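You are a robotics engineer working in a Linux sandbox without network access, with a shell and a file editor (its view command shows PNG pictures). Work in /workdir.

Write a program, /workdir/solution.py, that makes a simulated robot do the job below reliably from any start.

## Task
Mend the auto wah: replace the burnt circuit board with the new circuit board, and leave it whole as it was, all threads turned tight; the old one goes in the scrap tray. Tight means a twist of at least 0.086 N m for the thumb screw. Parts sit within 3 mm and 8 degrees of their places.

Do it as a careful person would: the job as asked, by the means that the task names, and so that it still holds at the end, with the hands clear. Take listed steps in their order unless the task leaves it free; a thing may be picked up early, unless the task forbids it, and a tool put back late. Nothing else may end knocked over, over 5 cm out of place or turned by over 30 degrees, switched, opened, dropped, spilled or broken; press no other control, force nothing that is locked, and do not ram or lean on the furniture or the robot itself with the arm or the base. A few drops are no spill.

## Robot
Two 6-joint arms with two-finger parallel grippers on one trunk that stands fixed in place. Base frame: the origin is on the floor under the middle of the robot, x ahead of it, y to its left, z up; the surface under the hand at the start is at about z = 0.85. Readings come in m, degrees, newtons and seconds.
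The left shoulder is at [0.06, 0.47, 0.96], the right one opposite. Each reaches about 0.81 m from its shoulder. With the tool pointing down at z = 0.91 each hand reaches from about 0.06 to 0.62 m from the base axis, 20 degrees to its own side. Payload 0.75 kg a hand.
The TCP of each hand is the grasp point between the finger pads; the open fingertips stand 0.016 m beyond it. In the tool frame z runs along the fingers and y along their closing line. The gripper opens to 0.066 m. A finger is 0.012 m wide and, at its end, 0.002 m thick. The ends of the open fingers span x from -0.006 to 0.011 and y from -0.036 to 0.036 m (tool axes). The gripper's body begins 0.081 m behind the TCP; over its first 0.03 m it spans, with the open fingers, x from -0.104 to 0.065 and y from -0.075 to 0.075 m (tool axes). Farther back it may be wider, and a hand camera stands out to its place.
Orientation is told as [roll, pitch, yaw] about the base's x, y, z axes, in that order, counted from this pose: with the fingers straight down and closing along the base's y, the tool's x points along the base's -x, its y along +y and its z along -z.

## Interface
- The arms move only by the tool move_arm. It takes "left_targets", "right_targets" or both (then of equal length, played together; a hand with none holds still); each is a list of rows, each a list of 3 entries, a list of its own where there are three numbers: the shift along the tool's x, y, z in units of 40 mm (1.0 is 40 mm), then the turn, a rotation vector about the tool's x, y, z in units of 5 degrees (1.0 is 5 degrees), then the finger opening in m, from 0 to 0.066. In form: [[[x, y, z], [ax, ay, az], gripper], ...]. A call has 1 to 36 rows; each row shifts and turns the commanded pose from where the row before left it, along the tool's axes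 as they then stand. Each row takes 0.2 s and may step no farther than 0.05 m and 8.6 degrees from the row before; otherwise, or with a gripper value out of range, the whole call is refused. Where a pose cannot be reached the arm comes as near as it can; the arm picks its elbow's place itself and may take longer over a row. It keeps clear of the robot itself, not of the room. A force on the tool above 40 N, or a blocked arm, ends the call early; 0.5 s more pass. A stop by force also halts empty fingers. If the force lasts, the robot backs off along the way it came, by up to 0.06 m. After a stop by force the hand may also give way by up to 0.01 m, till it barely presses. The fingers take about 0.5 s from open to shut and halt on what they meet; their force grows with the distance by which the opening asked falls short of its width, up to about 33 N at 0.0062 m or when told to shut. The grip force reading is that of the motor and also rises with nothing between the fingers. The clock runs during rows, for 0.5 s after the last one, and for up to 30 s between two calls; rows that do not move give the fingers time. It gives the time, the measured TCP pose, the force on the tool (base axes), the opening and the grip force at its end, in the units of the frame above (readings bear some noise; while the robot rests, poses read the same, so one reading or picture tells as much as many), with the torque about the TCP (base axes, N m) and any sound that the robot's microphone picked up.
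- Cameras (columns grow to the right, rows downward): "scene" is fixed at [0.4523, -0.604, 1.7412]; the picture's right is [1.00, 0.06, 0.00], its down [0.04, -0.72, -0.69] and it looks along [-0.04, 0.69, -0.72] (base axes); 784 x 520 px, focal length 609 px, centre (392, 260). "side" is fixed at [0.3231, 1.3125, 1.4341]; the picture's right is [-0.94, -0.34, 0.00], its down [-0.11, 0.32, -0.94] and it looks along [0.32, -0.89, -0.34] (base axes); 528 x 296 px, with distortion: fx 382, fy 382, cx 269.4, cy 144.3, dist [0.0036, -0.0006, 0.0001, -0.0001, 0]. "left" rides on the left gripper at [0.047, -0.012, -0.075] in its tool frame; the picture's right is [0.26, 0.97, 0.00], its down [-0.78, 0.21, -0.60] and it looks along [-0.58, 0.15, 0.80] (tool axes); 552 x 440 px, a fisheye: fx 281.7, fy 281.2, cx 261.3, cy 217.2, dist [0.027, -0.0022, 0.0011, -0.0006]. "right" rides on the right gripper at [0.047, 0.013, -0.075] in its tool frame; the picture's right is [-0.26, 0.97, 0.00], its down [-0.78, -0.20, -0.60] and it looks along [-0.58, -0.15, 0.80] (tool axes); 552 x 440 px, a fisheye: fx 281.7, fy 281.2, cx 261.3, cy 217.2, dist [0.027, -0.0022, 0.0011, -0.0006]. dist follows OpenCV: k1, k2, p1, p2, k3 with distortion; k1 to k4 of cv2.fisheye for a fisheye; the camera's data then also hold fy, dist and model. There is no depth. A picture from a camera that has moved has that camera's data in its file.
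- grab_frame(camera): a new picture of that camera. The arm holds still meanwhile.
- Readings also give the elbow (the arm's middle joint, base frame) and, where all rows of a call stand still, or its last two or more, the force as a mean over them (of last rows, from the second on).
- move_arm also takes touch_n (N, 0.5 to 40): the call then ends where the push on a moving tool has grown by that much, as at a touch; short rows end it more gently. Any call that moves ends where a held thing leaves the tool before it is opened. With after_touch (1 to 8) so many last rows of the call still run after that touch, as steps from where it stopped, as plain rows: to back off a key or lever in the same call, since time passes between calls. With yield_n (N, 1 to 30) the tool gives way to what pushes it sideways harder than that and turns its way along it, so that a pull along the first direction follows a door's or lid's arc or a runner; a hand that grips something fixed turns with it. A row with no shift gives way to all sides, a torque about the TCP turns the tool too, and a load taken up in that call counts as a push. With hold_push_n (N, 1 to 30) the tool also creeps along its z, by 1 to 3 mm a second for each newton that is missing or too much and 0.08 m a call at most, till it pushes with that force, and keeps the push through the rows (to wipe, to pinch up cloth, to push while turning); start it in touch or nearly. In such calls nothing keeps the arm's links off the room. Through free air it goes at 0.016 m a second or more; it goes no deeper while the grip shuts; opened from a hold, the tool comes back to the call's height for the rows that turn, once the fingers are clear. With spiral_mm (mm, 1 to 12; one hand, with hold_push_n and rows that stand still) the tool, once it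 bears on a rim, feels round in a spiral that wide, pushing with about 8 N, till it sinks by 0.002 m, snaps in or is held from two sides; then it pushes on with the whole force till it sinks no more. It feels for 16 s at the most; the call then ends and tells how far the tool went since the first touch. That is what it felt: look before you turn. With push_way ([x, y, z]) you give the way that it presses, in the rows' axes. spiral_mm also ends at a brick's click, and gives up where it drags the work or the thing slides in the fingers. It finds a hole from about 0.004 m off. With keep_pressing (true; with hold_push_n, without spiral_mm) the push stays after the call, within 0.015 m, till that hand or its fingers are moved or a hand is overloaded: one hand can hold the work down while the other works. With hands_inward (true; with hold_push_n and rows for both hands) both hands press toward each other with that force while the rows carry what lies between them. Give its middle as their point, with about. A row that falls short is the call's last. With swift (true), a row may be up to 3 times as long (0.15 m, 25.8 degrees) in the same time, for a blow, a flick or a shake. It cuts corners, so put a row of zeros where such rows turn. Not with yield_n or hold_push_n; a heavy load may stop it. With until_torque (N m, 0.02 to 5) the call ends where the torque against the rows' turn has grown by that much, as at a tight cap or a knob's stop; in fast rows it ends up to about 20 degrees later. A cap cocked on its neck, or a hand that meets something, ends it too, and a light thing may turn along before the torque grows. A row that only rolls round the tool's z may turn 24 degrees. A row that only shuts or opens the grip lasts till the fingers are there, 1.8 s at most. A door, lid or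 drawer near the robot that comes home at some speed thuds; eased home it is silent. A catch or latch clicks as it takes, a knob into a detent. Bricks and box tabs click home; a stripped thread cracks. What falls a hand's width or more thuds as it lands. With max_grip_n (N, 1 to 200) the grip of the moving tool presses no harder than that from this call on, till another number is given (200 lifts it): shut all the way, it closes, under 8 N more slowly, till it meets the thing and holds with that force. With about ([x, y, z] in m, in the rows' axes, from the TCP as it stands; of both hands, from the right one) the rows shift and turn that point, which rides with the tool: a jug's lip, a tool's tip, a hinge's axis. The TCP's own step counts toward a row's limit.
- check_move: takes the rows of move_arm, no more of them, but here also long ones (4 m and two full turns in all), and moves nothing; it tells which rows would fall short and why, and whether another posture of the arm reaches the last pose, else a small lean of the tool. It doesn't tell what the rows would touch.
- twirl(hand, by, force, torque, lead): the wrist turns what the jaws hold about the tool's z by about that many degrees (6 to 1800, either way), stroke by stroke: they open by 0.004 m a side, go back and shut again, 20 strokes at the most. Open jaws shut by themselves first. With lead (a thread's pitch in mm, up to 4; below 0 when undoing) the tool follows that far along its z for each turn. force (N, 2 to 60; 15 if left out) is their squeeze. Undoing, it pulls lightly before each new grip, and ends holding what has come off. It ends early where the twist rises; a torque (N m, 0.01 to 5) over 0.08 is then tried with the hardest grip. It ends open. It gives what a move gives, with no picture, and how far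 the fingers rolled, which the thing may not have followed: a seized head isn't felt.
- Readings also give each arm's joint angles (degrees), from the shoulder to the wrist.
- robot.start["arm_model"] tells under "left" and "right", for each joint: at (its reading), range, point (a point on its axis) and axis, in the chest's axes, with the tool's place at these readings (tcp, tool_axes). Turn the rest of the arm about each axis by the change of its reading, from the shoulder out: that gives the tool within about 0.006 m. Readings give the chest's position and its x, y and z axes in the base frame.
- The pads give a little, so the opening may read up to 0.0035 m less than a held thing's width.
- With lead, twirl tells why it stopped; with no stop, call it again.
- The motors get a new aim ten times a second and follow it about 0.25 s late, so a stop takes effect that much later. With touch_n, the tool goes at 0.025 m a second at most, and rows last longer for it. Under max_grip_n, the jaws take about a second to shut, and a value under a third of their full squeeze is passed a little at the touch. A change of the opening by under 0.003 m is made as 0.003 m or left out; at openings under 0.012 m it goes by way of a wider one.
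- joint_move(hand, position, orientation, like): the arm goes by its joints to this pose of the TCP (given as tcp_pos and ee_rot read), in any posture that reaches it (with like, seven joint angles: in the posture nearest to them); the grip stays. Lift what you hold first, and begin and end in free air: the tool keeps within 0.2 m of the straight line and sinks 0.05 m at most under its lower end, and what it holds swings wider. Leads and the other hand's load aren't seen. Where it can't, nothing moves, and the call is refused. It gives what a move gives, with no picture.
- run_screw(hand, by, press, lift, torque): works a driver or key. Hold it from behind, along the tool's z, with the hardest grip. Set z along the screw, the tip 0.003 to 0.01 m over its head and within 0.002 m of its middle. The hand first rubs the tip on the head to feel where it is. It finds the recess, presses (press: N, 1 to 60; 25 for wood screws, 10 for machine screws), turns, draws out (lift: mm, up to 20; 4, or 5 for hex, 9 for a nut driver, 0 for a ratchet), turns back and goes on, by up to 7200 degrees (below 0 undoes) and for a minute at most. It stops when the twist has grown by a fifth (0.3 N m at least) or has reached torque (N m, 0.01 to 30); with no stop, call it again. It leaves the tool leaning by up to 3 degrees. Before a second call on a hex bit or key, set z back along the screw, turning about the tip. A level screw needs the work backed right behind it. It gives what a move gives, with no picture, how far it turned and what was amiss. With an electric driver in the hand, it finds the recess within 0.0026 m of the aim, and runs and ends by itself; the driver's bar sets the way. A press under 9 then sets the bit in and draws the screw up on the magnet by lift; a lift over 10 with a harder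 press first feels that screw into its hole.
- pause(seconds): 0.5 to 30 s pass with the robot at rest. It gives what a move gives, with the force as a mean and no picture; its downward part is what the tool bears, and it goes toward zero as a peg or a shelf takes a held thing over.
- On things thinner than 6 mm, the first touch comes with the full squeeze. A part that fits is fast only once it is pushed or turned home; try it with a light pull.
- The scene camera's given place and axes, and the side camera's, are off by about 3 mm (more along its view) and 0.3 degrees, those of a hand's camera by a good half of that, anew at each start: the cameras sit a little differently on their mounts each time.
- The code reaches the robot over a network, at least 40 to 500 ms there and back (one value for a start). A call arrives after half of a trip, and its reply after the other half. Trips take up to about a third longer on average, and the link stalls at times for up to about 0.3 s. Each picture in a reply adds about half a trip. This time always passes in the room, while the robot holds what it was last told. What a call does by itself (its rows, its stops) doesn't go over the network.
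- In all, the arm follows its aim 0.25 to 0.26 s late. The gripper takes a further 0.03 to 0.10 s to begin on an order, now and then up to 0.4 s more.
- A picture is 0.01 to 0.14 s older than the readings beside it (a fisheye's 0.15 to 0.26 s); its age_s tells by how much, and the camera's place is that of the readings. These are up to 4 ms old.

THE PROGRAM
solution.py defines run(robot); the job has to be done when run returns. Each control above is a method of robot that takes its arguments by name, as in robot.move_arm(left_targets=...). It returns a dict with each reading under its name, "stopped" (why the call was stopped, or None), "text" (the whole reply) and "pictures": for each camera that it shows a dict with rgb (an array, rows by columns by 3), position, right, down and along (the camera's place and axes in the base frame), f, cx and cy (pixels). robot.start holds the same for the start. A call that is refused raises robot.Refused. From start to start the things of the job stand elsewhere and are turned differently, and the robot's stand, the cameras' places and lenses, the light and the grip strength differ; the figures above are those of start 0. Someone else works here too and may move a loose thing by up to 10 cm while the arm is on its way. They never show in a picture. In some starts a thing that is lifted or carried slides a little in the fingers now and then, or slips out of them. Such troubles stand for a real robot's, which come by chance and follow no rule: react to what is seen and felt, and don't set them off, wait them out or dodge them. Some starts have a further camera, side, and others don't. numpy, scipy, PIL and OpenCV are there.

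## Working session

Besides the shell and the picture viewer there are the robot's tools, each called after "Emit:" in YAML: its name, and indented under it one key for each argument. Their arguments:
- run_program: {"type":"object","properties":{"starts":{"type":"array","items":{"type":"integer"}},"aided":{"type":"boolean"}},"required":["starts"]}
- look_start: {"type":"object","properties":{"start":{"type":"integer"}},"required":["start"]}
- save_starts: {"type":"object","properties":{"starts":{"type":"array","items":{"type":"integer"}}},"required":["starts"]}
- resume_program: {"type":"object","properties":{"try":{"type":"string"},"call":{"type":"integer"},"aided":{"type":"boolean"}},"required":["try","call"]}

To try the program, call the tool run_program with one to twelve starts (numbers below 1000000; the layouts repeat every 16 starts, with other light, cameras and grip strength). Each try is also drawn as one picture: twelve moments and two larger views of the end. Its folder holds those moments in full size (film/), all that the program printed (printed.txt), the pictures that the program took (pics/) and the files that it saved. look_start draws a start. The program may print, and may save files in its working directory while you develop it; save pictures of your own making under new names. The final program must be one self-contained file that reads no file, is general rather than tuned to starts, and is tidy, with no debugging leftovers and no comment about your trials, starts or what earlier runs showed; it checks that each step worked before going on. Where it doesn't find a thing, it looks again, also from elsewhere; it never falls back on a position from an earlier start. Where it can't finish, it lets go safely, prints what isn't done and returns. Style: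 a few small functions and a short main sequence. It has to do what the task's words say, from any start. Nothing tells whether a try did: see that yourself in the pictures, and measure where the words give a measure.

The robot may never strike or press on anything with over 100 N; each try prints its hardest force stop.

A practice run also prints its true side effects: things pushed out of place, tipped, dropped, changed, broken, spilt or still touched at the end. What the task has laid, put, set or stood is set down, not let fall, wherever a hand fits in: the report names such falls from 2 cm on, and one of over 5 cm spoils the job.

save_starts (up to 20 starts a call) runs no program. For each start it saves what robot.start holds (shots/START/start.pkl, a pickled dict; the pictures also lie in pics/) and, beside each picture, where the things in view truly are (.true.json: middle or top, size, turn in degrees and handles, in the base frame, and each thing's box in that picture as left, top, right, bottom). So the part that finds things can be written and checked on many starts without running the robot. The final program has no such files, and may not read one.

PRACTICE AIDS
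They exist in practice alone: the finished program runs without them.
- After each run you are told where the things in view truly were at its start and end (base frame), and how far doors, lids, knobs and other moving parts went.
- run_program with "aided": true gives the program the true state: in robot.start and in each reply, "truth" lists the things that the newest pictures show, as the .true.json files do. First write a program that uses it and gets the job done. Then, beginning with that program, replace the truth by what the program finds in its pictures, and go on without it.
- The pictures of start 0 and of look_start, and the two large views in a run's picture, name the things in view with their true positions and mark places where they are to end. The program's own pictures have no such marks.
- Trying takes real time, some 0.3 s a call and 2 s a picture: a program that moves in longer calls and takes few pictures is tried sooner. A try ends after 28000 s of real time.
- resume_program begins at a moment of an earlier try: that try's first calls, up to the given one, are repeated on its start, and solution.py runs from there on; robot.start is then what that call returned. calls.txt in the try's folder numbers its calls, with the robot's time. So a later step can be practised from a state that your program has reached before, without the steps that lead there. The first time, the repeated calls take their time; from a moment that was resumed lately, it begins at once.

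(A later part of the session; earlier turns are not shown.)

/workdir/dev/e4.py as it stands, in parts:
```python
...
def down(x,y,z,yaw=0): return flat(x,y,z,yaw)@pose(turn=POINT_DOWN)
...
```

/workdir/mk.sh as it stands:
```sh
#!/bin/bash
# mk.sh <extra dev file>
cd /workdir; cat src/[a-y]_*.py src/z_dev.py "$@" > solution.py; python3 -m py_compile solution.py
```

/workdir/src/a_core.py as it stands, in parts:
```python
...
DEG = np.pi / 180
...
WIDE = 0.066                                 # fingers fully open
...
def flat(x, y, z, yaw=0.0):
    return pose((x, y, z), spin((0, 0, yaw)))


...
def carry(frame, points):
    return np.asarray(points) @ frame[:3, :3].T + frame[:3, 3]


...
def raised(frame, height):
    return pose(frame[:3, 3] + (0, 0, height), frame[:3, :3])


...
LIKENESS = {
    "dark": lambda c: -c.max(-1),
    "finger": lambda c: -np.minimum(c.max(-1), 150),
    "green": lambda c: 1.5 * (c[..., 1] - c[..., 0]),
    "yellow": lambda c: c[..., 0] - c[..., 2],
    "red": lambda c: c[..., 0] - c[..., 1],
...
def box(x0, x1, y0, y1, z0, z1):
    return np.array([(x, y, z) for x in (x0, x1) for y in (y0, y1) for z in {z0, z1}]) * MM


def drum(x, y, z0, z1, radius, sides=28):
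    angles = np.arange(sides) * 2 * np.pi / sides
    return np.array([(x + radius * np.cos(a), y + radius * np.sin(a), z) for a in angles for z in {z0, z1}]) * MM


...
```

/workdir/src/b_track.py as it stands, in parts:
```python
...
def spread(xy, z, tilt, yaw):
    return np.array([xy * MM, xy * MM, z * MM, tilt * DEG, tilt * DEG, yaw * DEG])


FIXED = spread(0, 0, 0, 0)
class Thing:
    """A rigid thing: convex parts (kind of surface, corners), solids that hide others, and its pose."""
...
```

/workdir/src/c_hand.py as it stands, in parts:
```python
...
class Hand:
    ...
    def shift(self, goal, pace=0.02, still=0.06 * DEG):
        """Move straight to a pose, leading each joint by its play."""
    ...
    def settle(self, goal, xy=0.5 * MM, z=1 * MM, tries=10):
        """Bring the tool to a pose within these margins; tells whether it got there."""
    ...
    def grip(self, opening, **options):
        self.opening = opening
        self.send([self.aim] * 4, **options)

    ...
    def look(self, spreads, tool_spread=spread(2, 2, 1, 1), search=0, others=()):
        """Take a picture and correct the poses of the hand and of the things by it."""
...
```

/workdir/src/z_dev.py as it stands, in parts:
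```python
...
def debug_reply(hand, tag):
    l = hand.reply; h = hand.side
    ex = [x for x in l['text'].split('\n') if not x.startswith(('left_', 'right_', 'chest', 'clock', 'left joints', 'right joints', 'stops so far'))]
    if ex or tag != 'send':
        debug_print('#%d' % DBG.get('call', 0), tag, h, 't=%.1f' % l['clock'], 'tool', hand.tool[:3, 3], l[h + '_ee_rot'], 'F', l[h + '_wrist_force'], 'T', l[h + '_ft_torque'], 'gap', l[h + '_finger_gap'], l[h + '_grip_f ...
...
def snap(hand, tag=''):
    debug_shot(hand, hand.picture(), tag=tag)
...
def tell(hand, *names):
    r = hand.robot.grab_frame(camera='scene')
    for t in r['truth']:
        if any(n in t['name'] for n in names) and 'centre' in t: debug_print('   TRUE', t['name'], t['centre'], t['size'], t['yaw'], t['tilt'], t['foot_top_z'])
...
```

```bash
cd /workdir && cat dev/e4.py && cat dev/geo.py && cat dev/sheet.py && ls runs dev shots/0
```

```text
RESUME=('009_start3',157)
def make(robot):
    P=truth(robot.start,'wah pedal case')[0]['centre']
    H=box(-31.7,31.7,-17.8,17.8,3,11);C=box(-47,47,-59.5,59.5,0,3)
    plate=Thing('plate',[('dark',H),('any',box(-47,47,-59.5,59.5,3,3))],[H,C],flat(P[0],P[1],0.908))
    S=drum(0,0,0.8,8.7,7.8)
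    screws=[Thing('screw%d'%k,[('dark',S)],[S],flat(P[0],P[1]+k*0.051,0.9115)) for k in (1,-1)]
    return P,plate,screws
def down(x,y,z,yaw=0): return flat(x,y,z,yaw)@pose(turn=POINT_DOWN)
def run(robot):
    robot=Proxy(robot)
    L=Hand(robot,'left');R=Hand(robot,'right')
    R.shift(down(0.3,-0.3,1.05))
    P,plate,screws=make(robot)
    L.shift(down(P[0],P[1]+0.17,0.98))
    L.mount,q=calibrate_mount(L.picture(),L.mount,L.gap);print('mount',L.mount[:3,3],q)
    fixed={t:FIXED for t in [plate]+screws}
    s=screws[0].frame[:3,3]
    L.settle(down(s[0],s[1],0.97),2*MM,3*MM);L.look(fixed,spread(5,5,4,4),40)
    L.grip(0.03)
    L.settle(down(s[0]+0.001,s[1],0.945));L.look(fixed)
    L.settle(down(s[0]+0.001,s[1],0.9305));L.look(fixed);print(L.tool[:3,3])
    def roll(h,deg,opening,pre=0,**k):
        n=int(abs(deg)/23.5)+1;h.opening=opening
        h.send([h.aim]*pre+[h.aim@flat(0,0,0,deg*DEG*(i+1)/n) for i in range(n)],**k)
    L.grip(0.026)
    roll(L,(L.joints[6]/DEG+165),0.026)
    yaw=yaw_of(L.tool@pose(turn=POINT_DOWN))
    sc=screws[0]
    for i in range(14):
        L.look({plate:FIXED,screws[1]:FIXED,sc:spread(0.3,1.5,0,0)})
        s=sc.frame[:3,3];debug_print('screw',s)
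        L.settle(down(s[0],s[1],s[2]+0.0185,yaw),xy=1*MM,tries=4)
        L.grip(0.0);debug_reply(L,'grip')
        roll(L,-330,0.0);debug_reply(L,'rolled')
        L.grip(0.026)
        roll(L,330,0.026)
        tell(L,'screw')
    DBG['quiet']=True
    L.shift(raised(L.tool,0.03));L.shift(down(s[0],s[1],0.96,-90*DEG))
    sc=screws[1];s=sc.frame[:3,3]
    L.settle(down(s[0],s[1],0.95,-90*DEG),tries=2)
    L.look({plate:FIXED,sc:FIXED},search=10)
    roll(L,(L.joints[6]/DEG+165),0.026)
    yaw=yaw_of(L.tool@pose(turn=POINT_DOWN))
    L.settle(down(s[0],s[1],0.945,yaw),tries=3)
    for i in range(8):
        L.look({plate:FIXED,screws[0]:FIXED,sc:spread(0.3,1.5,0,0)})
        s=sc.frame[:3,3];print('screw',s,sc.match)
        L.settle(down(s[0],s[1],s[2]+0.0185,yaw),xy=1*MM,tries=4)
        L.grip(0.0)
        roll(L,-330,0.0)
        L.grip(0.026)
        roll(L,330 if i<7 else 180,0.026)
    DBG['quiet']=False
    tell(L,'screw')
    L.shift(raised(L.tool,0.025));L.opening=0.052
    L.settle(down(P[0]+0.002,P[1],0.955),tries=3);L.look({plate:FIXED,screws[0]:spread(.5,1,0,0),screws[1]:spread(.5,1,0,0)})
    L.settle(down(P[0]+0.002,P[1],0.929),tries=4)
    L.grip(0.0);debug_reply(L,'grip');snap(L)
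    L.shift(raised(L.tool,0.035),pace=0.005);snap(L);tell(L,'screw','plate','case')
    L.shift(down(P[0],P[1]+0.17,0.96));L.shift(down(P[0],P[1]+0.17,0.895));snap(L)
    L.settle(down(P[0],P[1]+0.17,0.8745),tries=2);debug_reply(L,'down');snap(L);tell(L,'screw','plate')
    L.grip(0.052);L.shift(raised(L.tool,0.04));snap(L);tell(L,'screw','plate','board','batt')
    L.shift(raised(L.tool,0.05));L.opening=WIDE
    for p,y in [((0,0,1.0),0),((0.02,0,.95),0),((-0.02,0,.95),0),((0,0.0,.95),-90),((0,0,.95),-180),((0,0,.95),-60),((0,0,.96),80)]:
        L.shift(down(P[0]+p[0],P[1]+p[1],p[2],y*DEG));snap(L)
    tell(L,'screw','plate','board','batt','case')
import numpy as np, pickle, cv2
from scipy.spatial.transform import Rotation as Rot
from scipy.optimize import least_squares
np.set_printoptions(precision=4,suppress=True,linewidth=200)
R0=np.diag([-1.,1,-1])
def rot_of(rpy): return Rot.from_euler('xyz',rpy,degrees=True).as_matrix()@R0
def load(d,i): return pickle.load(open(f'/workdir/runs/{d}/shot{i:02d}.pkl','rb'))
def campose(pic):
    M=np.array([pic['right'],pic['down'],pic['along']]).T
    U,_,V=np.linalg.svd(M)
    return U@V,np.array(pic['position'],float)
def pix(pic,X):
    X=np.atleast_2d(X)
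    if pic.get('model')=='fisheye':
        r=np.hypot(X[:,0],X[:,1])+1e-12;th=np.arctan2(r,X[:,2]);k=pic['dist']
        td=th*(1+k[0]*th**2+k[1]*th**4+k[2]*th**6+k[3]*th**8)
        return np.c_[pic['cx']+pic['f']*td*X[:,0]/r,pic['cy']+pic['fy']*td*X[:,1]/r]
    return np.c_[pic['cx']+pic['f']*X[:,0]/X[:,2],pic['cy']+pic['f']*X[:,1]/X[:,2]]
def proj(pic,P,pose=None):
    R,t=pose if pose is not None else campose(pic)
    return pix(pic,(np.atleast_2d(P)-t)@R)
def rays(pic,uv):
    uv=np.atleast_2d(uv).astype(float)
    x=(uv[:,0]-pic['cx'])/pic['f'];y=(uv[:,1]-pic['cy'])/pic.get('fy',pic['f'])
    if pic.get('model')!='fisheye':
        d=np.c_[x,y,np.ones(len(x))];return d/np.linalg.norm(d,axis=1)[:,None]
    td=np.hypot(x,y)+1e-12;th=td.copy();k=pic['dist']
    for _ in range(8): th=td/(1+k[0]*th**2+k[1]*th**4+k[2]*th**6+k[3]*th**8)
    return np.c_[np.sin(th)*x/td,np.sin(th)*y/td,np.cos(th)]
def onplane(pic,uv,z,pose=None):
    R,t=pose if pose is not None else campose(pic)
    d=rays(pic,uv)@R.T
    return t+d*((z-t[2])/d[:,2])[:,None]
def corners(t):
    c=np.array(t['centre']);s=np.array(t['size'])/2
    R=Rot.from_euler('z',t['yaw'],degrees=True).as_matrix()
    return np.array([c+R@(s*[a,b,d]) for a in(-1,1) for b in(-1,1) for d in(-1,1)])
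def ortho(s,z,cx,cy,half=0.09,res=0.00025,pose=None,yaw=0):
    """top view at height z: image up = +x, image left = +y"""
    n=int(2*half/res)
    a=(np.arange(n)-n/2+.5)*res
    V,U=np.meshgrid(a,a,indexing='ij')
    c,sn=np.cos(np.radians(yaw)),np.sin(np.radians(yaw))
    P=np.c_[cx+c*(-V.ravel())-sn*(-U.ravel()),cy+sn*(-V.ravel())+c*(-U.ravel()),np.full(n*n,z)]
    uv=proj(s['pic'],P,pose).astype(np.float32).reshape(n,n,2)
    im=cv2.remap(s['pic']['rgb'],uv[...,0],uv[...,1],cv2.INTER_CUBIC).copy()
    ov=im.copy()
    for k in range(-int(half/0.01),int(half/0.01)+1):
        q=int(round(n/2+k*0.01/res));col=(255,0,255) if k%5==0 else (0,200,255)
        cv2.line(ov,(q,0),(q,n),col,1);cv2.line(ov,(0,q),(n,q),col,1)
    return cv2.addWeighted(im,0.7,ov,0.3,0)
def save(ims,cols=2,name='/workdir/dev/c.png'):
    h=max(i.shape[0] for i in ims);w=max(i.shape[1] for i in ims)
    W=np.zeros((h*((len(ims)+cols-1)//cols),w*min(cols,len(ims)),3),np.uint8)
    for k,i in enumerate(ims): W[(k//cols)*h:(k//cols)*h+i.shape[0],(k%cols)*w:(k%cols)*w+i.shape[1]]=i
    cv2.imwrite(name,W[...,::-1])
def toolpose(s):
    h=s['cam'];r=s['read']
    return rot_of(r[h+'_ee_rot']),np.array(r[h+'_tcp_pos'])
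def mount(s):
    Rt,tt=toolpose(s);Rc,tc=campose(s['pic'])
    return Rt.T@Rc,Rt.T@(tc-tt)
from scipy.ndimage import map_coordinates, gaussian_filter
def profiles(img,uv,n,reach,step=0.5):
    s=np.arange(-reach,reach+1e-6,step)
    P=uv[:,None,:]+s[None,:,None]*n[:,None,:]
    return s,cv2.remap(img,P[...,0].astype(np.float32),P[...,1].astype(np.float32),cv2.INTER_LINEAR,borderMode=cv2.BORDER_REPLICATE)
def find_edges(img,uv,n,reach,step=0.5):
    """offset along n of the strongest rise of img"""
    s,p=profiles(img,uv,n,reach+1.5,step)
    g=p[:,4:]-p[:,:-4];s=s[2:-2]
    k=np.clip(np.argmax(g[:,1:-1],1)+1,1,len(s)-2);i=np.arange(len(k))
    a,b,c=g[i,k-1],g[i,k],g[i,k+1]
    off=s[k]+step*np.clip(0.5*(a-c)/np.minimum(a-2*b+c,-1e-6),-1,1)
    return off,b
def finger_poly(g,sy):
    return np.array([[0.0158,sy*(g/2+0.0171),-0.02],[0.0084,sy*(g/2+0.0017),0.016],[0.0084,sy*(g/2+.0001),0.016],[-0.0012,sy*(g/2+.0001),0.016],[-0.0178,sy*(g/2+0.0048),-0.03]])
def finger_mask(pic,m,g,grow=4):
    mask=np.zeros(pic['rgb'].shape[:2],np.uint8)
    for sy in(-1,1):
        V=finger_poly(g,sy)
        for body in (np.vstack([V,[[0.022,sy*(g/2+0.03),-0.05],[0.022,sy*(g/2+0.006),-0.05],[-0.028,sy*(g/2+0.007),-0.058],[-0.028,sy*(g/2+.03),-0.058]]]),
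                     box(0.0,0.0255,*sorted([sy*(g/2+0.003),sy*(g/2+0.032)]),-0.07,-0.036)):
            P=np.vstack([a+(b-a)*np.linspace(0,1,7)[:,None] for a in body for b in body])
            uv=proj(pic,P,m)
            cv2.fillConvexPoly(mask,cv2.convexHull(np.round(uv).astype(np.int32)),1)
    return cv2.dilate(mask,np.ones((2*grow+1,)*2,np.uint8))>0
def box(x0,x1,y0,y1,z0,z1): return np.array([[x,y,z] for x in(x0,x1) for y in(y0,y1) for z in(z0,z1)],float)
def ring(x,y,z,r,n=24):
    a=np.arange(n)*2*np.pi/n;return np.c_[x+r*np.cos(a),y+r*np.sin(a),np.full(n,z)]
def cyl(x,y,z0,z1,r,n=32): return np.vstack([ring(x,y,z0,r,n),ring(x,y,z1,r,n)])
def rect(x0,x1,y0,y1,z): return np.array([[x0,y0,z],[x1,y0,z],[x1,y1,z],[x0,y1,z]],float)
def hull_order(V,eye):
    d=V-eye;a=d.mean(0);a/=np.linalg.norm(a)
    u=np.cross(a,[0.3,0.9,0.1]);u/=np.linalg.norm(u);v=np.cross(a,u)
    p=np.c_[d@u,d@v]/(d@a)[:,None]
    return cv2.convexHull((p*1000).astype(np.float32),returnPoints=False).ravel()
def outline(V,eye,spacing=0.003,trim=0.002):
    o=hull_order(V,eye);I=[];J=[];L=[]
    for i,j in zip(o,np.roll(o,-1)):
        d=np.linalg.norm(V[j]-V[i])
        l=[0.5] if d<2*trim+spacing else np.linspace(trim/d,1-trim/d,int((d-2*trim)/spacing)+1)
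        I+=[i]*len(l);J+=[j]*len(l);L+=list(l)
    return np.array(I),np.array(J),np.array(L)[:,None]
def blocked(P,eye,b):
    lo,hi=b.min(0),b.max(0);d=P-eye
    with np.errstate(divide='ignore',invalid='ignore'):
        t0=(lo-eye)/d;t1=(hi-eye)/d
    tn=np.minimum(t0,t1).max(1);tf=np.maximum(t0,t1).min(1)
    return (tn<tf)&(tn<0.99)&(tf>0)
def colour_edges(img,uv,n,reach,step=0.5):
    s,p=profiles(img,uv,n,reach+1.5,step)
    g=np.linalg.norm(p[:,4:]-p[:,:-4],axis=2);s=s[2:-2]
    g=g*np.exp(-0.5*(s/(1.2*reach))**2)
    k=np.clip(np.argmax(g[:,1:-1],1)+1,1,len(s)-2);i=np.arange(len(k))
    a,b,c=g[i,k-1],g[i,k],g[i,k+1]
    return s[k]+step*np.clip(0.5*(a-c)/np.minimum(a-2*b+c,-1e-6),-1,1),b
def bundle(S,model,q,free,reaches,verbose=True,rp=4.,tp=8.):
    """S: shots with 'pose' (tool R,t in model frame), 'm' mount; model(q,s)->(parts,occluders); part=(verts,kind)"""
    q=dict(q)
    def cam(s,x):
        R=Rot.from_rotvec(np.radians(x[:3])).as_matrix()@s['pose'][0];t=s['pose'][1]+x[3:6]*1e-3
        return R@s['m'][0],t+R@s['m'][1]
    for s in S:
        s.setdefault('x',np.zeros(7));s['rgbf']=cv2.GaussianBlur(s['pic']['rgb'].astype(np.float32),(0,0),0.7)
        s['mask']=finger_mask(s['pic'],s['m'],s['read'][s['cam']+'_finger_gap'])
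    for reach,shape in reaches:
        fr=free if shape else []
        for s in S:
            c=cam(s,s['x']);parts,occ=model(q,s);s['smp']=[];s['obs']=[];s['n']=[];s['b']=[]
            f=s['rgbf'];ch=dict(dark=f.max(2),green=-(2*f[...,1]-f[...,0]-f[...,2]),yellow=-(f[...,0]-f[...,2]),notgreen=(f[...,1]-f[...,0]),blue=f[...,2],red=f[...,0])
            for k,(V,kind) in enumerate(parts):
                if shape==0 and kind=='any': continue
                I,J,L=outline(V,c[1]);P=V[I]*(1-L)+V[J]*L
                uv=proj(s['pic'],P,c);d=proj(s['pic'],P+1e-2*(V[J]-V[I]),c)-uv;d/=np.linalg.norm(d,axis=1)[:,None]+1e-12
                n=np.c_[d[:,1],-d[:,0]]
                n*=np.sign(((uv-proj(s['pic'],V.mean(0),c))*n).sum(1))[:,None]
                ok=(uv>3).all(1)&(uv<[548,436]).all(1)&(np.hypot(uv[:,0]-261,uv[:,1]-217)<295)
                for b in occ:
                    if b is not V and not (b.min(0)<=V.min(0)+1e-4).all()&(b.max(0)>=V.max(0)-1e-4).all(): ok&=~blocked(P,c[1],b)
                ui=np.clip(uv.round().astype(int),0,[551,439]);ok&=~s['mask'][ui[:,1],ui[:,0]]
                off,st=colour_edges(f,uv,n,reach) if kind=='any' else find_edges(ch[kind],uv,n,reach)
                ok&=st>(12 if kind=='any' else 20)
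                s['smp'].append((k,I[ok],J[ok],L[ok]));s['obs'].append((uv+off[:,None]*n)[ok]);s['n'].append(n[ok]);s['b'].append(np.full(ok.sum(),kind=='dark'))
            s['obs']=np.vstack(s['obs']);s['n']=np.vstack(s['n']);s['b']=np.concatenate(s['b'])
        def pts(s,qq):
            parts,_=model(qq,s);return np.vstack([parts[k][0][I]*(1-L)+parts[k][0][J]*L for k,I,J,L in s['smp']])
        def r1(s,x,qq):
            return np.r_[((proj(s['pic'],pts(s,qq),cam(s,x))-s['obs'])*s['n']).sum(1)-x[6]*s['b'],x[:3]/rp*.5,x[3:6]/tp*.5,x[6]*s.get('bw',5)]
        def res(x):
            qq={**q,**{k:v*1e-3 for k,v in zip(fr,x)}}
            return np.concatenate([r1(s,x[len(fr)+7*i:len(fr)+7*i+7],qq) for i,s in enumerate(S)]+[[(v-q[k]*1e3)*0.2 for k,v in zip(fr,x)]])
        if fr:
            x=np.r_[[q[k]*1e3 for k in fr],np.concatenate([s['x'] for s in S])]
            for _ in range(4):
                r=res(x);Jm=np.zeros((len(r),len(x)));qq={**q,**{k:v*1e-3 for k,v in zip(fr,x)}}
                for j in range(len(fr)):
                    e=x.copy();e[j]+=1e-3;Jm[:,j]=(res(e)-r)/1e-3
                o=0
                for i,s in enumerate(S):
                    a=len(fr)+7*i;nn=len(s['obs'])+7
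                    for j in range(7):
                        e=x[a:a+7].copy();e[j]+=1e-3;Jm[o:o+nn,a+j]=(r1(s,e,qq)-r[o:o+nn])/1e-3
                    o+=nn
                w=1/(1+(r/0.6)**2);x=x-np.linalg.solve(Jm.T@(Jm*w[:,None]),Jm.T@(w*r))
            q.update({k:v*1e-3 for k,v in zip(fr,x)})
            for i,s in enumerate(S): s['x']=x[len(fr)+7*i:len(fr)+7*i+7]
        else:
            for s in S: s['x']=least_squares(lambda x:r1(s,x,q),s['x'],loss='cauchy',f_scale=max(0.6,reach/5),max_nfev=15).x
    for s in S:
        s['c']=cam(s,s['x']);r=r1(s,s['x'],q)[:-7];s['uv']=proj(s['pic'],pts(s,q),s['c']);s['r']=r
        if verbose: print(s.get('id'),'rot',s['x'][:3].round(1),'toolrot',(s['pose'][0].T@s['x'][:3]).round(1),'t',s['x'][3:6].round(1),'b',s['x'][6].round(2),'n',len(r),'med',np.median(abs(r)).round(2))
    if verbose: print({k:round(float(v)*1e3,2) for k,v in q.items()})
    return q
def draw(s,sc=2,crop=(60,0,490,300)):
    im=cv2.resize(s['pic']['rgb'],None,fx=sc,fy=sc,interpolation=cv2.INTER_CUBIC)
    for uv,r in zip(s['uv'],s['r']): cv2.circle(im,(int((uv[0]+.5)*sc*8-4),int((uv[1]+.5)*sc*8-4)),10,(255,0,0) if abs(r)>0.8 else (0,255,0),-1,cv2.LINE_AA,3)
    return im[int(crop[1]*sc):int(crop[3]*sc),int(crop[0]*sc):int(crop[2]*sc)]
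def prep(d,i,key,origin,yaw=0):
    s=load(d,i);s['id']=(d[:3],i)
    _,D=pickle.load(open('/workdir/dev/fing.pkl','rb'))
    m=mount(s);s['m']=(m[0],m[1]+D[key]);R,t=toolpose(s)
    Q=Rot.from_euler('z',yaw,degrees=True).as_matrix()
    s['pose']=(Q.T@R,Q.T@(t-[origin[0],origin[1],0]));return s
def fk(m,q):
    R=np.eye(3);t=np.zeros(3);ax=[];pt=[]
    for a,p,q0,qq in zip(m['axis'],m['point'],m['at'],q):
        a=np.array(a);p=np.array(p)
        if not a.any(): continue
        a=a/np.linalg.norm(a)
        ax.append(R@a);pt.append(R@p+t)
        Q=Rot.from_rotvec(a*np.radians(qq-q0)).as_matrix()
        t=t+R@(p-Q@p);R=R@Q
    p=R@m['tcp']+t
    J=np.array([np.r_[np.cross(a,p-o),a] for a,o in zip(ax,pt)]).T
    return R@np.array(m['tool_axes']).T,p+[0,0,.96],J
def prep2(d,i,origin,yaw=0):
    s=load(d,i);s['id']=(d[:3],i)
    s['m']=(s['mount'][:3,:3],s['mount'][:3,3]);R,t=s['tool'][:3,:3],s['tool'][:3,3]
    Q=Rot.from_euler('z',yaw,degrees=True).as_matrix()
    s['pose']=(Q.T@R,Q.T@(t-[origin[0],origin[1],0]));return s
import sys,pickle,glob
from PIL import Image, ImageDraw
import numpy as np
# usage: sheet.py rundir idx,idx,... [scale] [crop l,t,r,b] [cols]
d=sys.argv[1]; idx=[int(x) for x in sys.argv[2].split(',')]
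sc=float(sys.argv[3]) if len(sys.argv)>3 else 1
crop=tuple(int(x) for x in sys.argv[4].split(',')) if len(sys.argv)>4 and sys.argv[4]!='-' else None
cols=int(sys.argv[5]) if len(sys.argv)>5 else 3
ims=[]
for i in idx:
    s=pickle.load(open(f'{d}/shot{i:02d}.pkl','rb'))
    im=Image.fromarray(s['pic']['rgb'])
    if crop: im=im.crop(crop)
    im=im.resize((int(im.width*sc),int(im.height*sc)),Image.BICUBIC)
    ImageDraw.Draw(im).text((3,3),f"{i} {s['tag']}",fill=(255,0,255))
    ims.append(im)
w=max(i.width for i in ims);h=max(i.height for i in ims)
cols=min(cols,len(ims))
W=Image.new('RGB',(w*cols,h*((len(ims)+cols-1)//cols)))
for k,im in enumerate(ims): W.paste(im,((k%cols)*w,(k//cols)*h))
W.save('/workdir/dev/c.png')
dev:
b1.py
b2.py
base.py
c.png
crop.py
e1.py
e2.py
e3.py
e4.py
fing.pkl
fing.py
geo.py
lay.py
scenes0.png
scenes1.png
scenes2.png
scenes3.png
sheet.py

runs:
002_start0
003_start0
004_start3
005_start3
006_start3
007_start3
008_start3
009_start3
010_start3

shots/0:
pics
start.pkl
```

```bash
cd /workdir && ls runs/010_start3 && tail -40 runs/010_start3/printed.txt | cut -c1-260 && python3 dev/sheet.py runs/010_start3 $(ls runs/010_start3/shot*.pkl | tail -6 | sed 's/.*shot0*//;s/.pkl//' | paste -sd,) 1 - 3
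```

```text
calls.txt
film
film.png
pics
printed.txt
replies.pkl
shot00.pkl
shot01.pkl
shot02.pkl
shot03.pkl
shot04.pkl
shot05.pkl
shot06.pkl
shot07.pkl
shot08.pkl
shot09.pkl
shot10.pkl
shot11.pkl
shot12.pkl
shot13.pkl
shot14.pkl
shot15.pkl
shot16.pkl
shot17.pkl
shot18.pkl
shot19.pkl
shot20.pkl
shot21.pkl
shot22.pkl
shot23.pkl
shot24.pkl
shot25.pkl
shot26.pkl
shot27.pkl
shot28.pkl
shot29.pkl
shot30.pkl
shot31.pkl
shot32.pkl
shot33.pkl
shot34.pkl
shot35.pkl
shot36.pkl
shot37.pkl
shot38.pkl
solution.py
   shot 27 #246  t=367.3
   shot 28 #249  t=371.5
   TRUE back plate [0.361, 0.068, 0.948] [0.119, 0.094, 0.014] -90.0 0 [0.941, 0.955]
   TRUE thumb screw [0.361, 0.119, 0.946] [0.016, 0.016, 0.022] -155.0 0 [0.935, 0.956]
   TRUE thumb screw [0.361, 0.017, 0.946] [0.016, 0.016, 0.022] 26.0 0 [0.935, 0.957]
   TRUE wah pedal case [0.36, 0.07, 0.883] [0.119, 0.094, 0.05] -90.0 0 [0.858, 0.908]
   shot 29 #254  t=377.0
   miss [ 0.6  0.4  0.7 -0.1 -0.1  0.1]
   miss [ 0.4  0.7 -0.8  0.1  0.1  0. ]
#256 down left t=379.1 tool [0.3596 0.2393 0.8753] [-1.4, 2.0, 1.1] F [4.3, -2.4, -5.4] T [0.15, 0.05, -0.07] gap 0.0353 33.3 
   shot 30 #258  t=380.2
   TRUE back plate [0.358, 0.24, 0.86] [0.119, 0.094, 0.014] -91.0 0 [0.853, 0.868]
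   TRUE thumb screw [0.358, 0.291, 0.861] [0.016, 0.016, 0.022] -156.0 0 [0.85, 0.872]
   TRUE thumb screw [0.356, 0.189, 0.861] [0.016, 0.016, 0.022] 25.0 2 [0.85, 0.872]
   shot 31 #263  t=384.8
   TRUE new circuit board [0.289, -0.105, 0.859] [0.09, 0.066, 0.018] -79.0 0 [0.85, 0.868]
   TRUE blue battery [0.359, 0.054, 0.894] [0.026, 0.048, 0.017] -91.0 0 [0.886, 0.903]
   TRUE back plate [0.358, 0.24, 0.857] [0.119, 0.094, 0.014] -91.0 0 [0.85, 0.864]
   TRUE thumb screw [0.358, 0.291, 0.861] [0.016, 0.016, 0.022] -156.0 0 [0.85, 0.872]
   TRUE thumb screw [0.356, 0.189, 0.861] [0.016, 0.016, 0.022] 25.0 0 [0.85, 0.872]
   TRUE burnt circuit board [0.36, 0.07, 0.893] [0.09, 0.066, 0.018] -90.0 0 [0.884, 0.902]
   TRUE battery tester [0.63, 0.14, 0.865] [0.11, 0.07, 0.03] -90.0 0 [0.85, 0.88]
   shot 32 #268  t=390.0
   shot 33 #271  t=392.6
   shot 34 #274  t=395.2
   shot 35 #277  t=399.6
   shot 36 #280  t=404.0
   shot 37 #283  t=409.2
   shot 38 #286  t=414.8
   TRUE new circuit board [0.289, -0.105, 0.859] [0.09, 0.066, 0.018] -79.0 0 [0.85, 0.868]
   TRUE blue battery [0.359, 0.054, 0.894] [0.026, 0.048, 0.017] -91.0 0 [0.886, 0.903]
   TRUE back plate [0.358, 0.24, 0.857] [0.119, 0.094, 0.014] -91.0 0 [0.85, 0.864]
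   TRUE thumb screw [0.358, 0.291, 0.861] [0.016, 0.016, 0.022] -156.0 0 [0.85, 0.872]
   TRUE thumb screw [0.356, 0.189, 0.861] [0.016, 0.016, 0.022] 25.0 0 [0.85, 0.872]
   TRUE burnt circuit board [0.36, 0.07, 0.893] [0.09, 0.066, 0.018] -90.0 0 [0.884, 0.902]
   TRUE wah pedal case [0.36, 0.07, 0.883] [0.119, 0.094, 0.05] -90.0 0 [0.858, 0.908]
   TRUE nine-volt battery [0.6, 0.03, 0.874] [0.026, 0.017, 0.048] -98.0 0 [0.85, 0.898]
   TRUE nine-volt battery [0.585, -0.065, 0.874] [0.026, 0.017, 0.048] -117.0 0 [0.85, 0.898]
   TRUE battery tester [0.63, 0.14, 0.865] [0.11, 0.07, 0.03] -90.0 0 [0.85, 0.88]
   TRUE nine-volt battery [0.645, -0.005, 0.874] [0.026, 0.017, 0.048] -56.0 0 [0.85, 0.898]
```

View /workdir/dev/c.png

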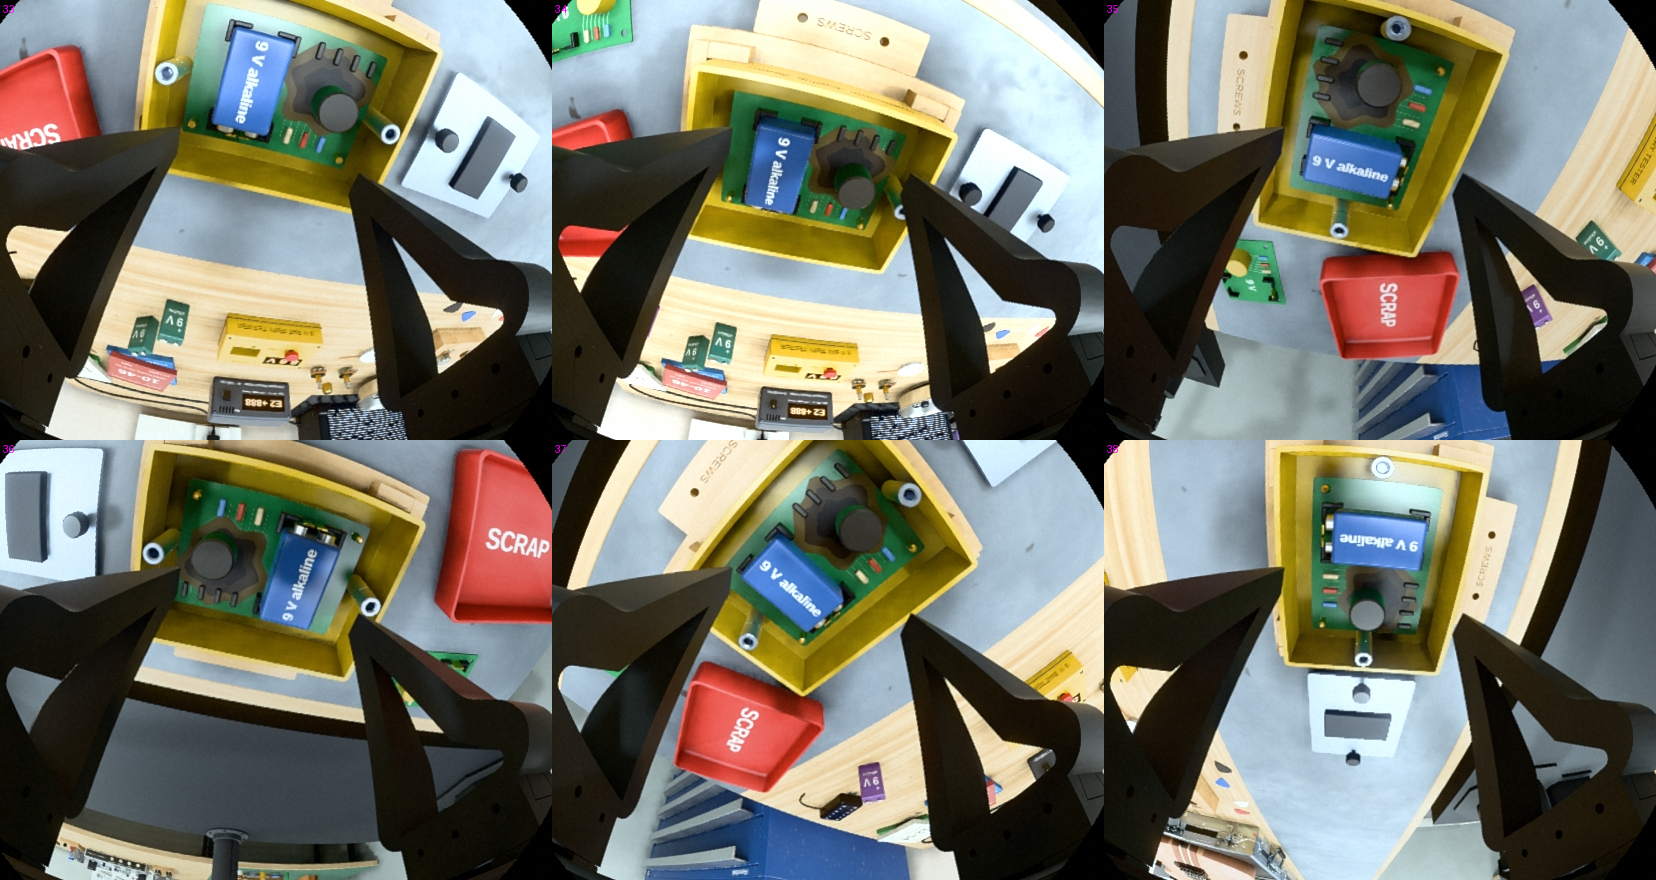

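View /workdir/start0/pics/000_scene.png

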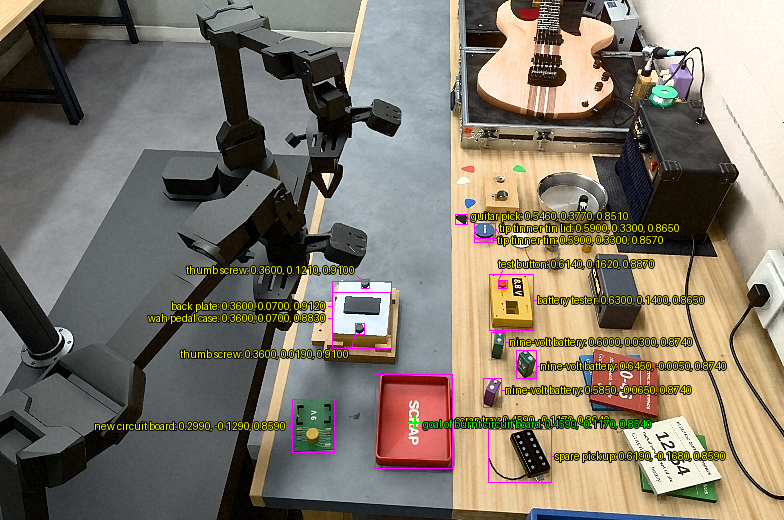

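```bash
cd /workdir && cat dev/b2.py; python3 dev/sheet.py runs/010_start3 33,36,38,35 3.2 150,0,420,230 2; tail -5 runs/010_start3/calls.txt | cut -c1-200
```

```text
import sys;sys.path.insert(0,'/workdir/dev')
from geo import *
q=dict(wx=.0445,wy=.057,pz=.908,pr=.0045,hr=.0023,bz=.8856,kx=0.,ky=.027,kr=.0098,kz=.902,x0=-.025,x1=.020,y0=-.029,y1=-.003,z1=.903)
def model(q,s):
    g=type('q',(),q)
    K=cyl(g.kx,g.ky,g.bz,g.kz,g.kr);B=box(g.x0,g.x1,g.y0,g.y1,g.bz,g.z1)
    walls=[box(-.047,-g.wx-.0003,-.0595,.0595,.858,.9077),box(g.wx+.0003,.047,-.0595,.0595,.858,.9077),box(-.047,.047,-.0595,-g.wy-.0003,.858,.9077),box(-.047,.047,g.wy+.0003,.0595,.858,.9077)]
    parts=[(rect(-.047,.047,-.0595,.0595,.908),'any'),(rect(-g.wx,g.wx,-g.wy,g.wy,.908),'any'),(rect(-.033,.033,-.045,.045,g.bz),'green'),(ring(g.kx,g.ky,g.kz,g.kr),'any'),(B,'any')]
    parts+=[(ring(0,k*.051,g.pz,g.pr,16),'any') for k in(-1,1)]
    return parts,walls+[K,B]
S=[prep2('010_start3',i,(.36,.07)) for i in range(32,39)]
q=bundle(S,model,q,[k for k in q],[(4,1),(3,1),(2,1),(2,1)],rp=1,tp=1)
save([ortho(S[1],.8856,0,0,.065,.00016,S[1]['c']),ortho(S[4],.8856,0,0,.065,.00016,S[4]['c']),draw(S[3],1.9),draw(S[6],1.9)],2)
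283 409.3 s grab_frame
284 413.6 s move_arm
285 414.8 s pause
286 414.9 s grab_frame
287 415.1 s grab_frame
```

View /workdir/dev/c.png

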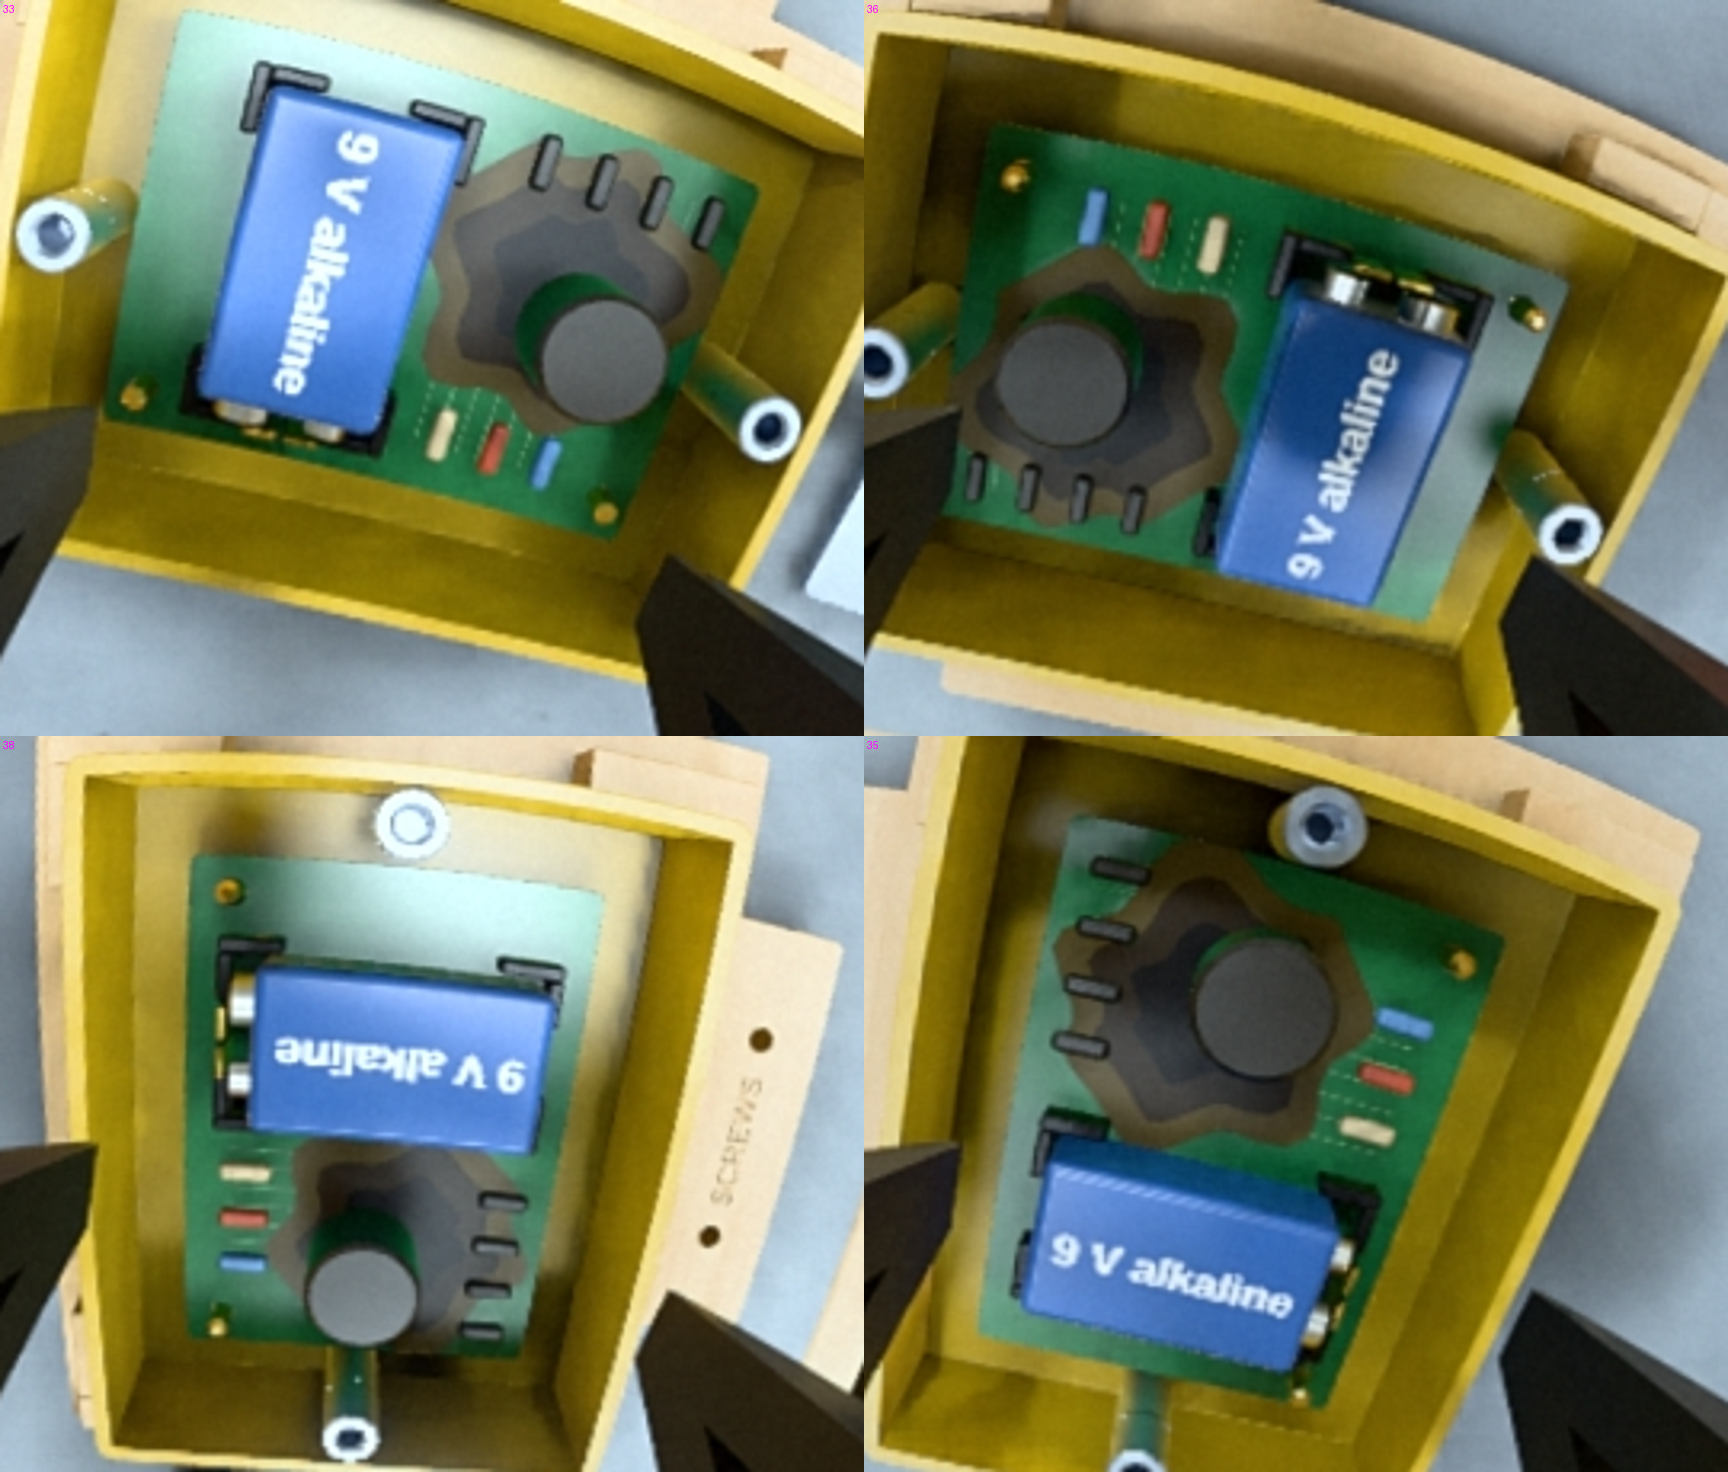

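```bash
cd /workdir && sed "s/^RESUME=.*/RESUME=('010_start3',287)/" dev/e4.py > dev/e5.py && cat >> dev/e5.py <<'EOF'
    walls=[box(-47,-44,-59.5,59.5,-50,0),box(44,47,-59.5,59.5,-50,0),box(-47,47,-59.5,-56.6,-50,0),box(-47,47,56.6,59.5,-50,0)]
    case=Thing('case',[('any',box(-47,47,-59.5,59.5,0,0)),('any',box(-44,44,-56.6,56.6,0,0))]+[('any',drum(0,k*51,-.3,-.3,5,16)) for k in(-1,1)],walls,flat(P[0],P[1],0.908))
    K=drum(0,25.5,1.6,18,9.2)
    board=Thing('board',[('green',box(-33,33,-45,45,1.6,1.6)),('any',drum(0,25.5,18,18,9.2))],[K],flat(P[0],P[1],0.884))
    B=box(-23,21,-13,13,0,17)
    LIKENESS['blue']=lambda c:c[...,2]-c[...,1]
    batt=Thing('batt',[('blue',B)],[B],flat(P[0]-0.001,P[1]-0.016,0.8856))
    L.opening=0.035
    L.settle(down(P[0]+0.002,P[1]-0.016,0.95),tries=2)
    L.look({case:FIXED,board:spread(.5,0,0,.5),batt:spread(1,0,0,1)},search=12)
    b=batt.frame[:3,3];print(b,board.frame[:3,3])
    L.settle(down(b[0]+0.002,b[1],0.925),tries=3)
    L.look({case:FIXED,board:FIXED,batt:FIXED})
    L.settle(down(b[0]+0.002,b[1],0.9065),tries=3)
    L.look({case:FIXED,board:FIXED,batt:FIXED})
    L.grip(0.0);debug_reply(L,'grip');snap(L)
    L.shift(raised(L.tool,0.012),pace=0.002);debug_reply(L,'lift');snap(L);tell(L,'blue','burnt','case')
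    L.shift(raised(L.tool,0.035),pace=0.01);snap(L);tell(L,'blue','burnt','case')
    L.shift(down(P[0]-0.09,P[1]+0.12,0.955));L.shift(down(P[0]-0.09,P[1]+0.12,0.89))
    L.settle(down(P[0]-0.09,P[1]+0.12,0.870),tries=1);debug_reply(L,'down');snap(L);tell(L,'blue')
    L.grip(0.04);L.shift(raised(L.tool,0.03));snap(L);L.shift(raised(L.tool,0.06));L.opening=WIDE
    for p,y in [((0,0,.95),0),((0,-0.01,.935),0),((0,0.0,.95),-90),((0,0,.95),-180),((0,0,.95),-60),((0,0.02,.96),80)]:
        L.shift(down(P[0]+p[0],P[1]+p[1],p[2],y*DEG));snap(L)
    L.opening=0.03
    k=carry(board.frame,(0,0.0255,0.018))
    L.settle(down(k[0],k[1],0.945,90*DEG),tries=2)
    L.look({case:FIXED,board:spread(.3,0,0,.3)},search=12)
    k=carry(board.frame,(0,0.0255,0.018))
    L.settle(down(k[0],k[1],0.925,90*DEG),tries=3)
    L.look({case:FIXED,board:FIXED})
    L.settle(down(k[0],k[1],0.9055,90*DEG),tries=3)
    L.look({case:FIXED,board:FIXED})
    L.grip(0.0);debug_reply(L,'grip');snap(L)
    L.shift(raised(L.tool,0.012),pace=0.002);debug_reply(L,'lift');snap(L);tell(L,'burnt','case')
    L.shift(raised(L.tool,0.035),pace=0.005);snap(L);tell(L,'burnt','case')
    L.shift(down(P[0]+0.11,P[1]+0.13,0.955,90*DEG));snap(L);tell(L,'burnt');L.shift(down(P[0]+0.11,P[1]+0.13,0.89,90*DEG))
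    L.settle(down(P[0]+0.11,P[1]+0.13,0.870,90*DEG),tries=1);debug_reply(L,'down');snap(L);tell(L,'burnt')
    L.grip(0.04);L.shift(raised(L.tool,0.03));snap(L);L.shift(raised(L.tool,0.06));L.opening=WIDE
    for p,y in [((0,0.02,.96),80),((0,0,.95),0),((0.03,0,.935),0),((0.0,0.0,.935),-90),((0,0,.94),-180),((-0.02,0,.935),-180)]:
        L.shift(down(P[0]+p[0],P[1]+p[1],p[2],y*DEG));snap(L)
    tell(L,'screw','plate','board','blue','case')
EOF
./mk.sh dev/e5.py
```

```text
(no output)
```

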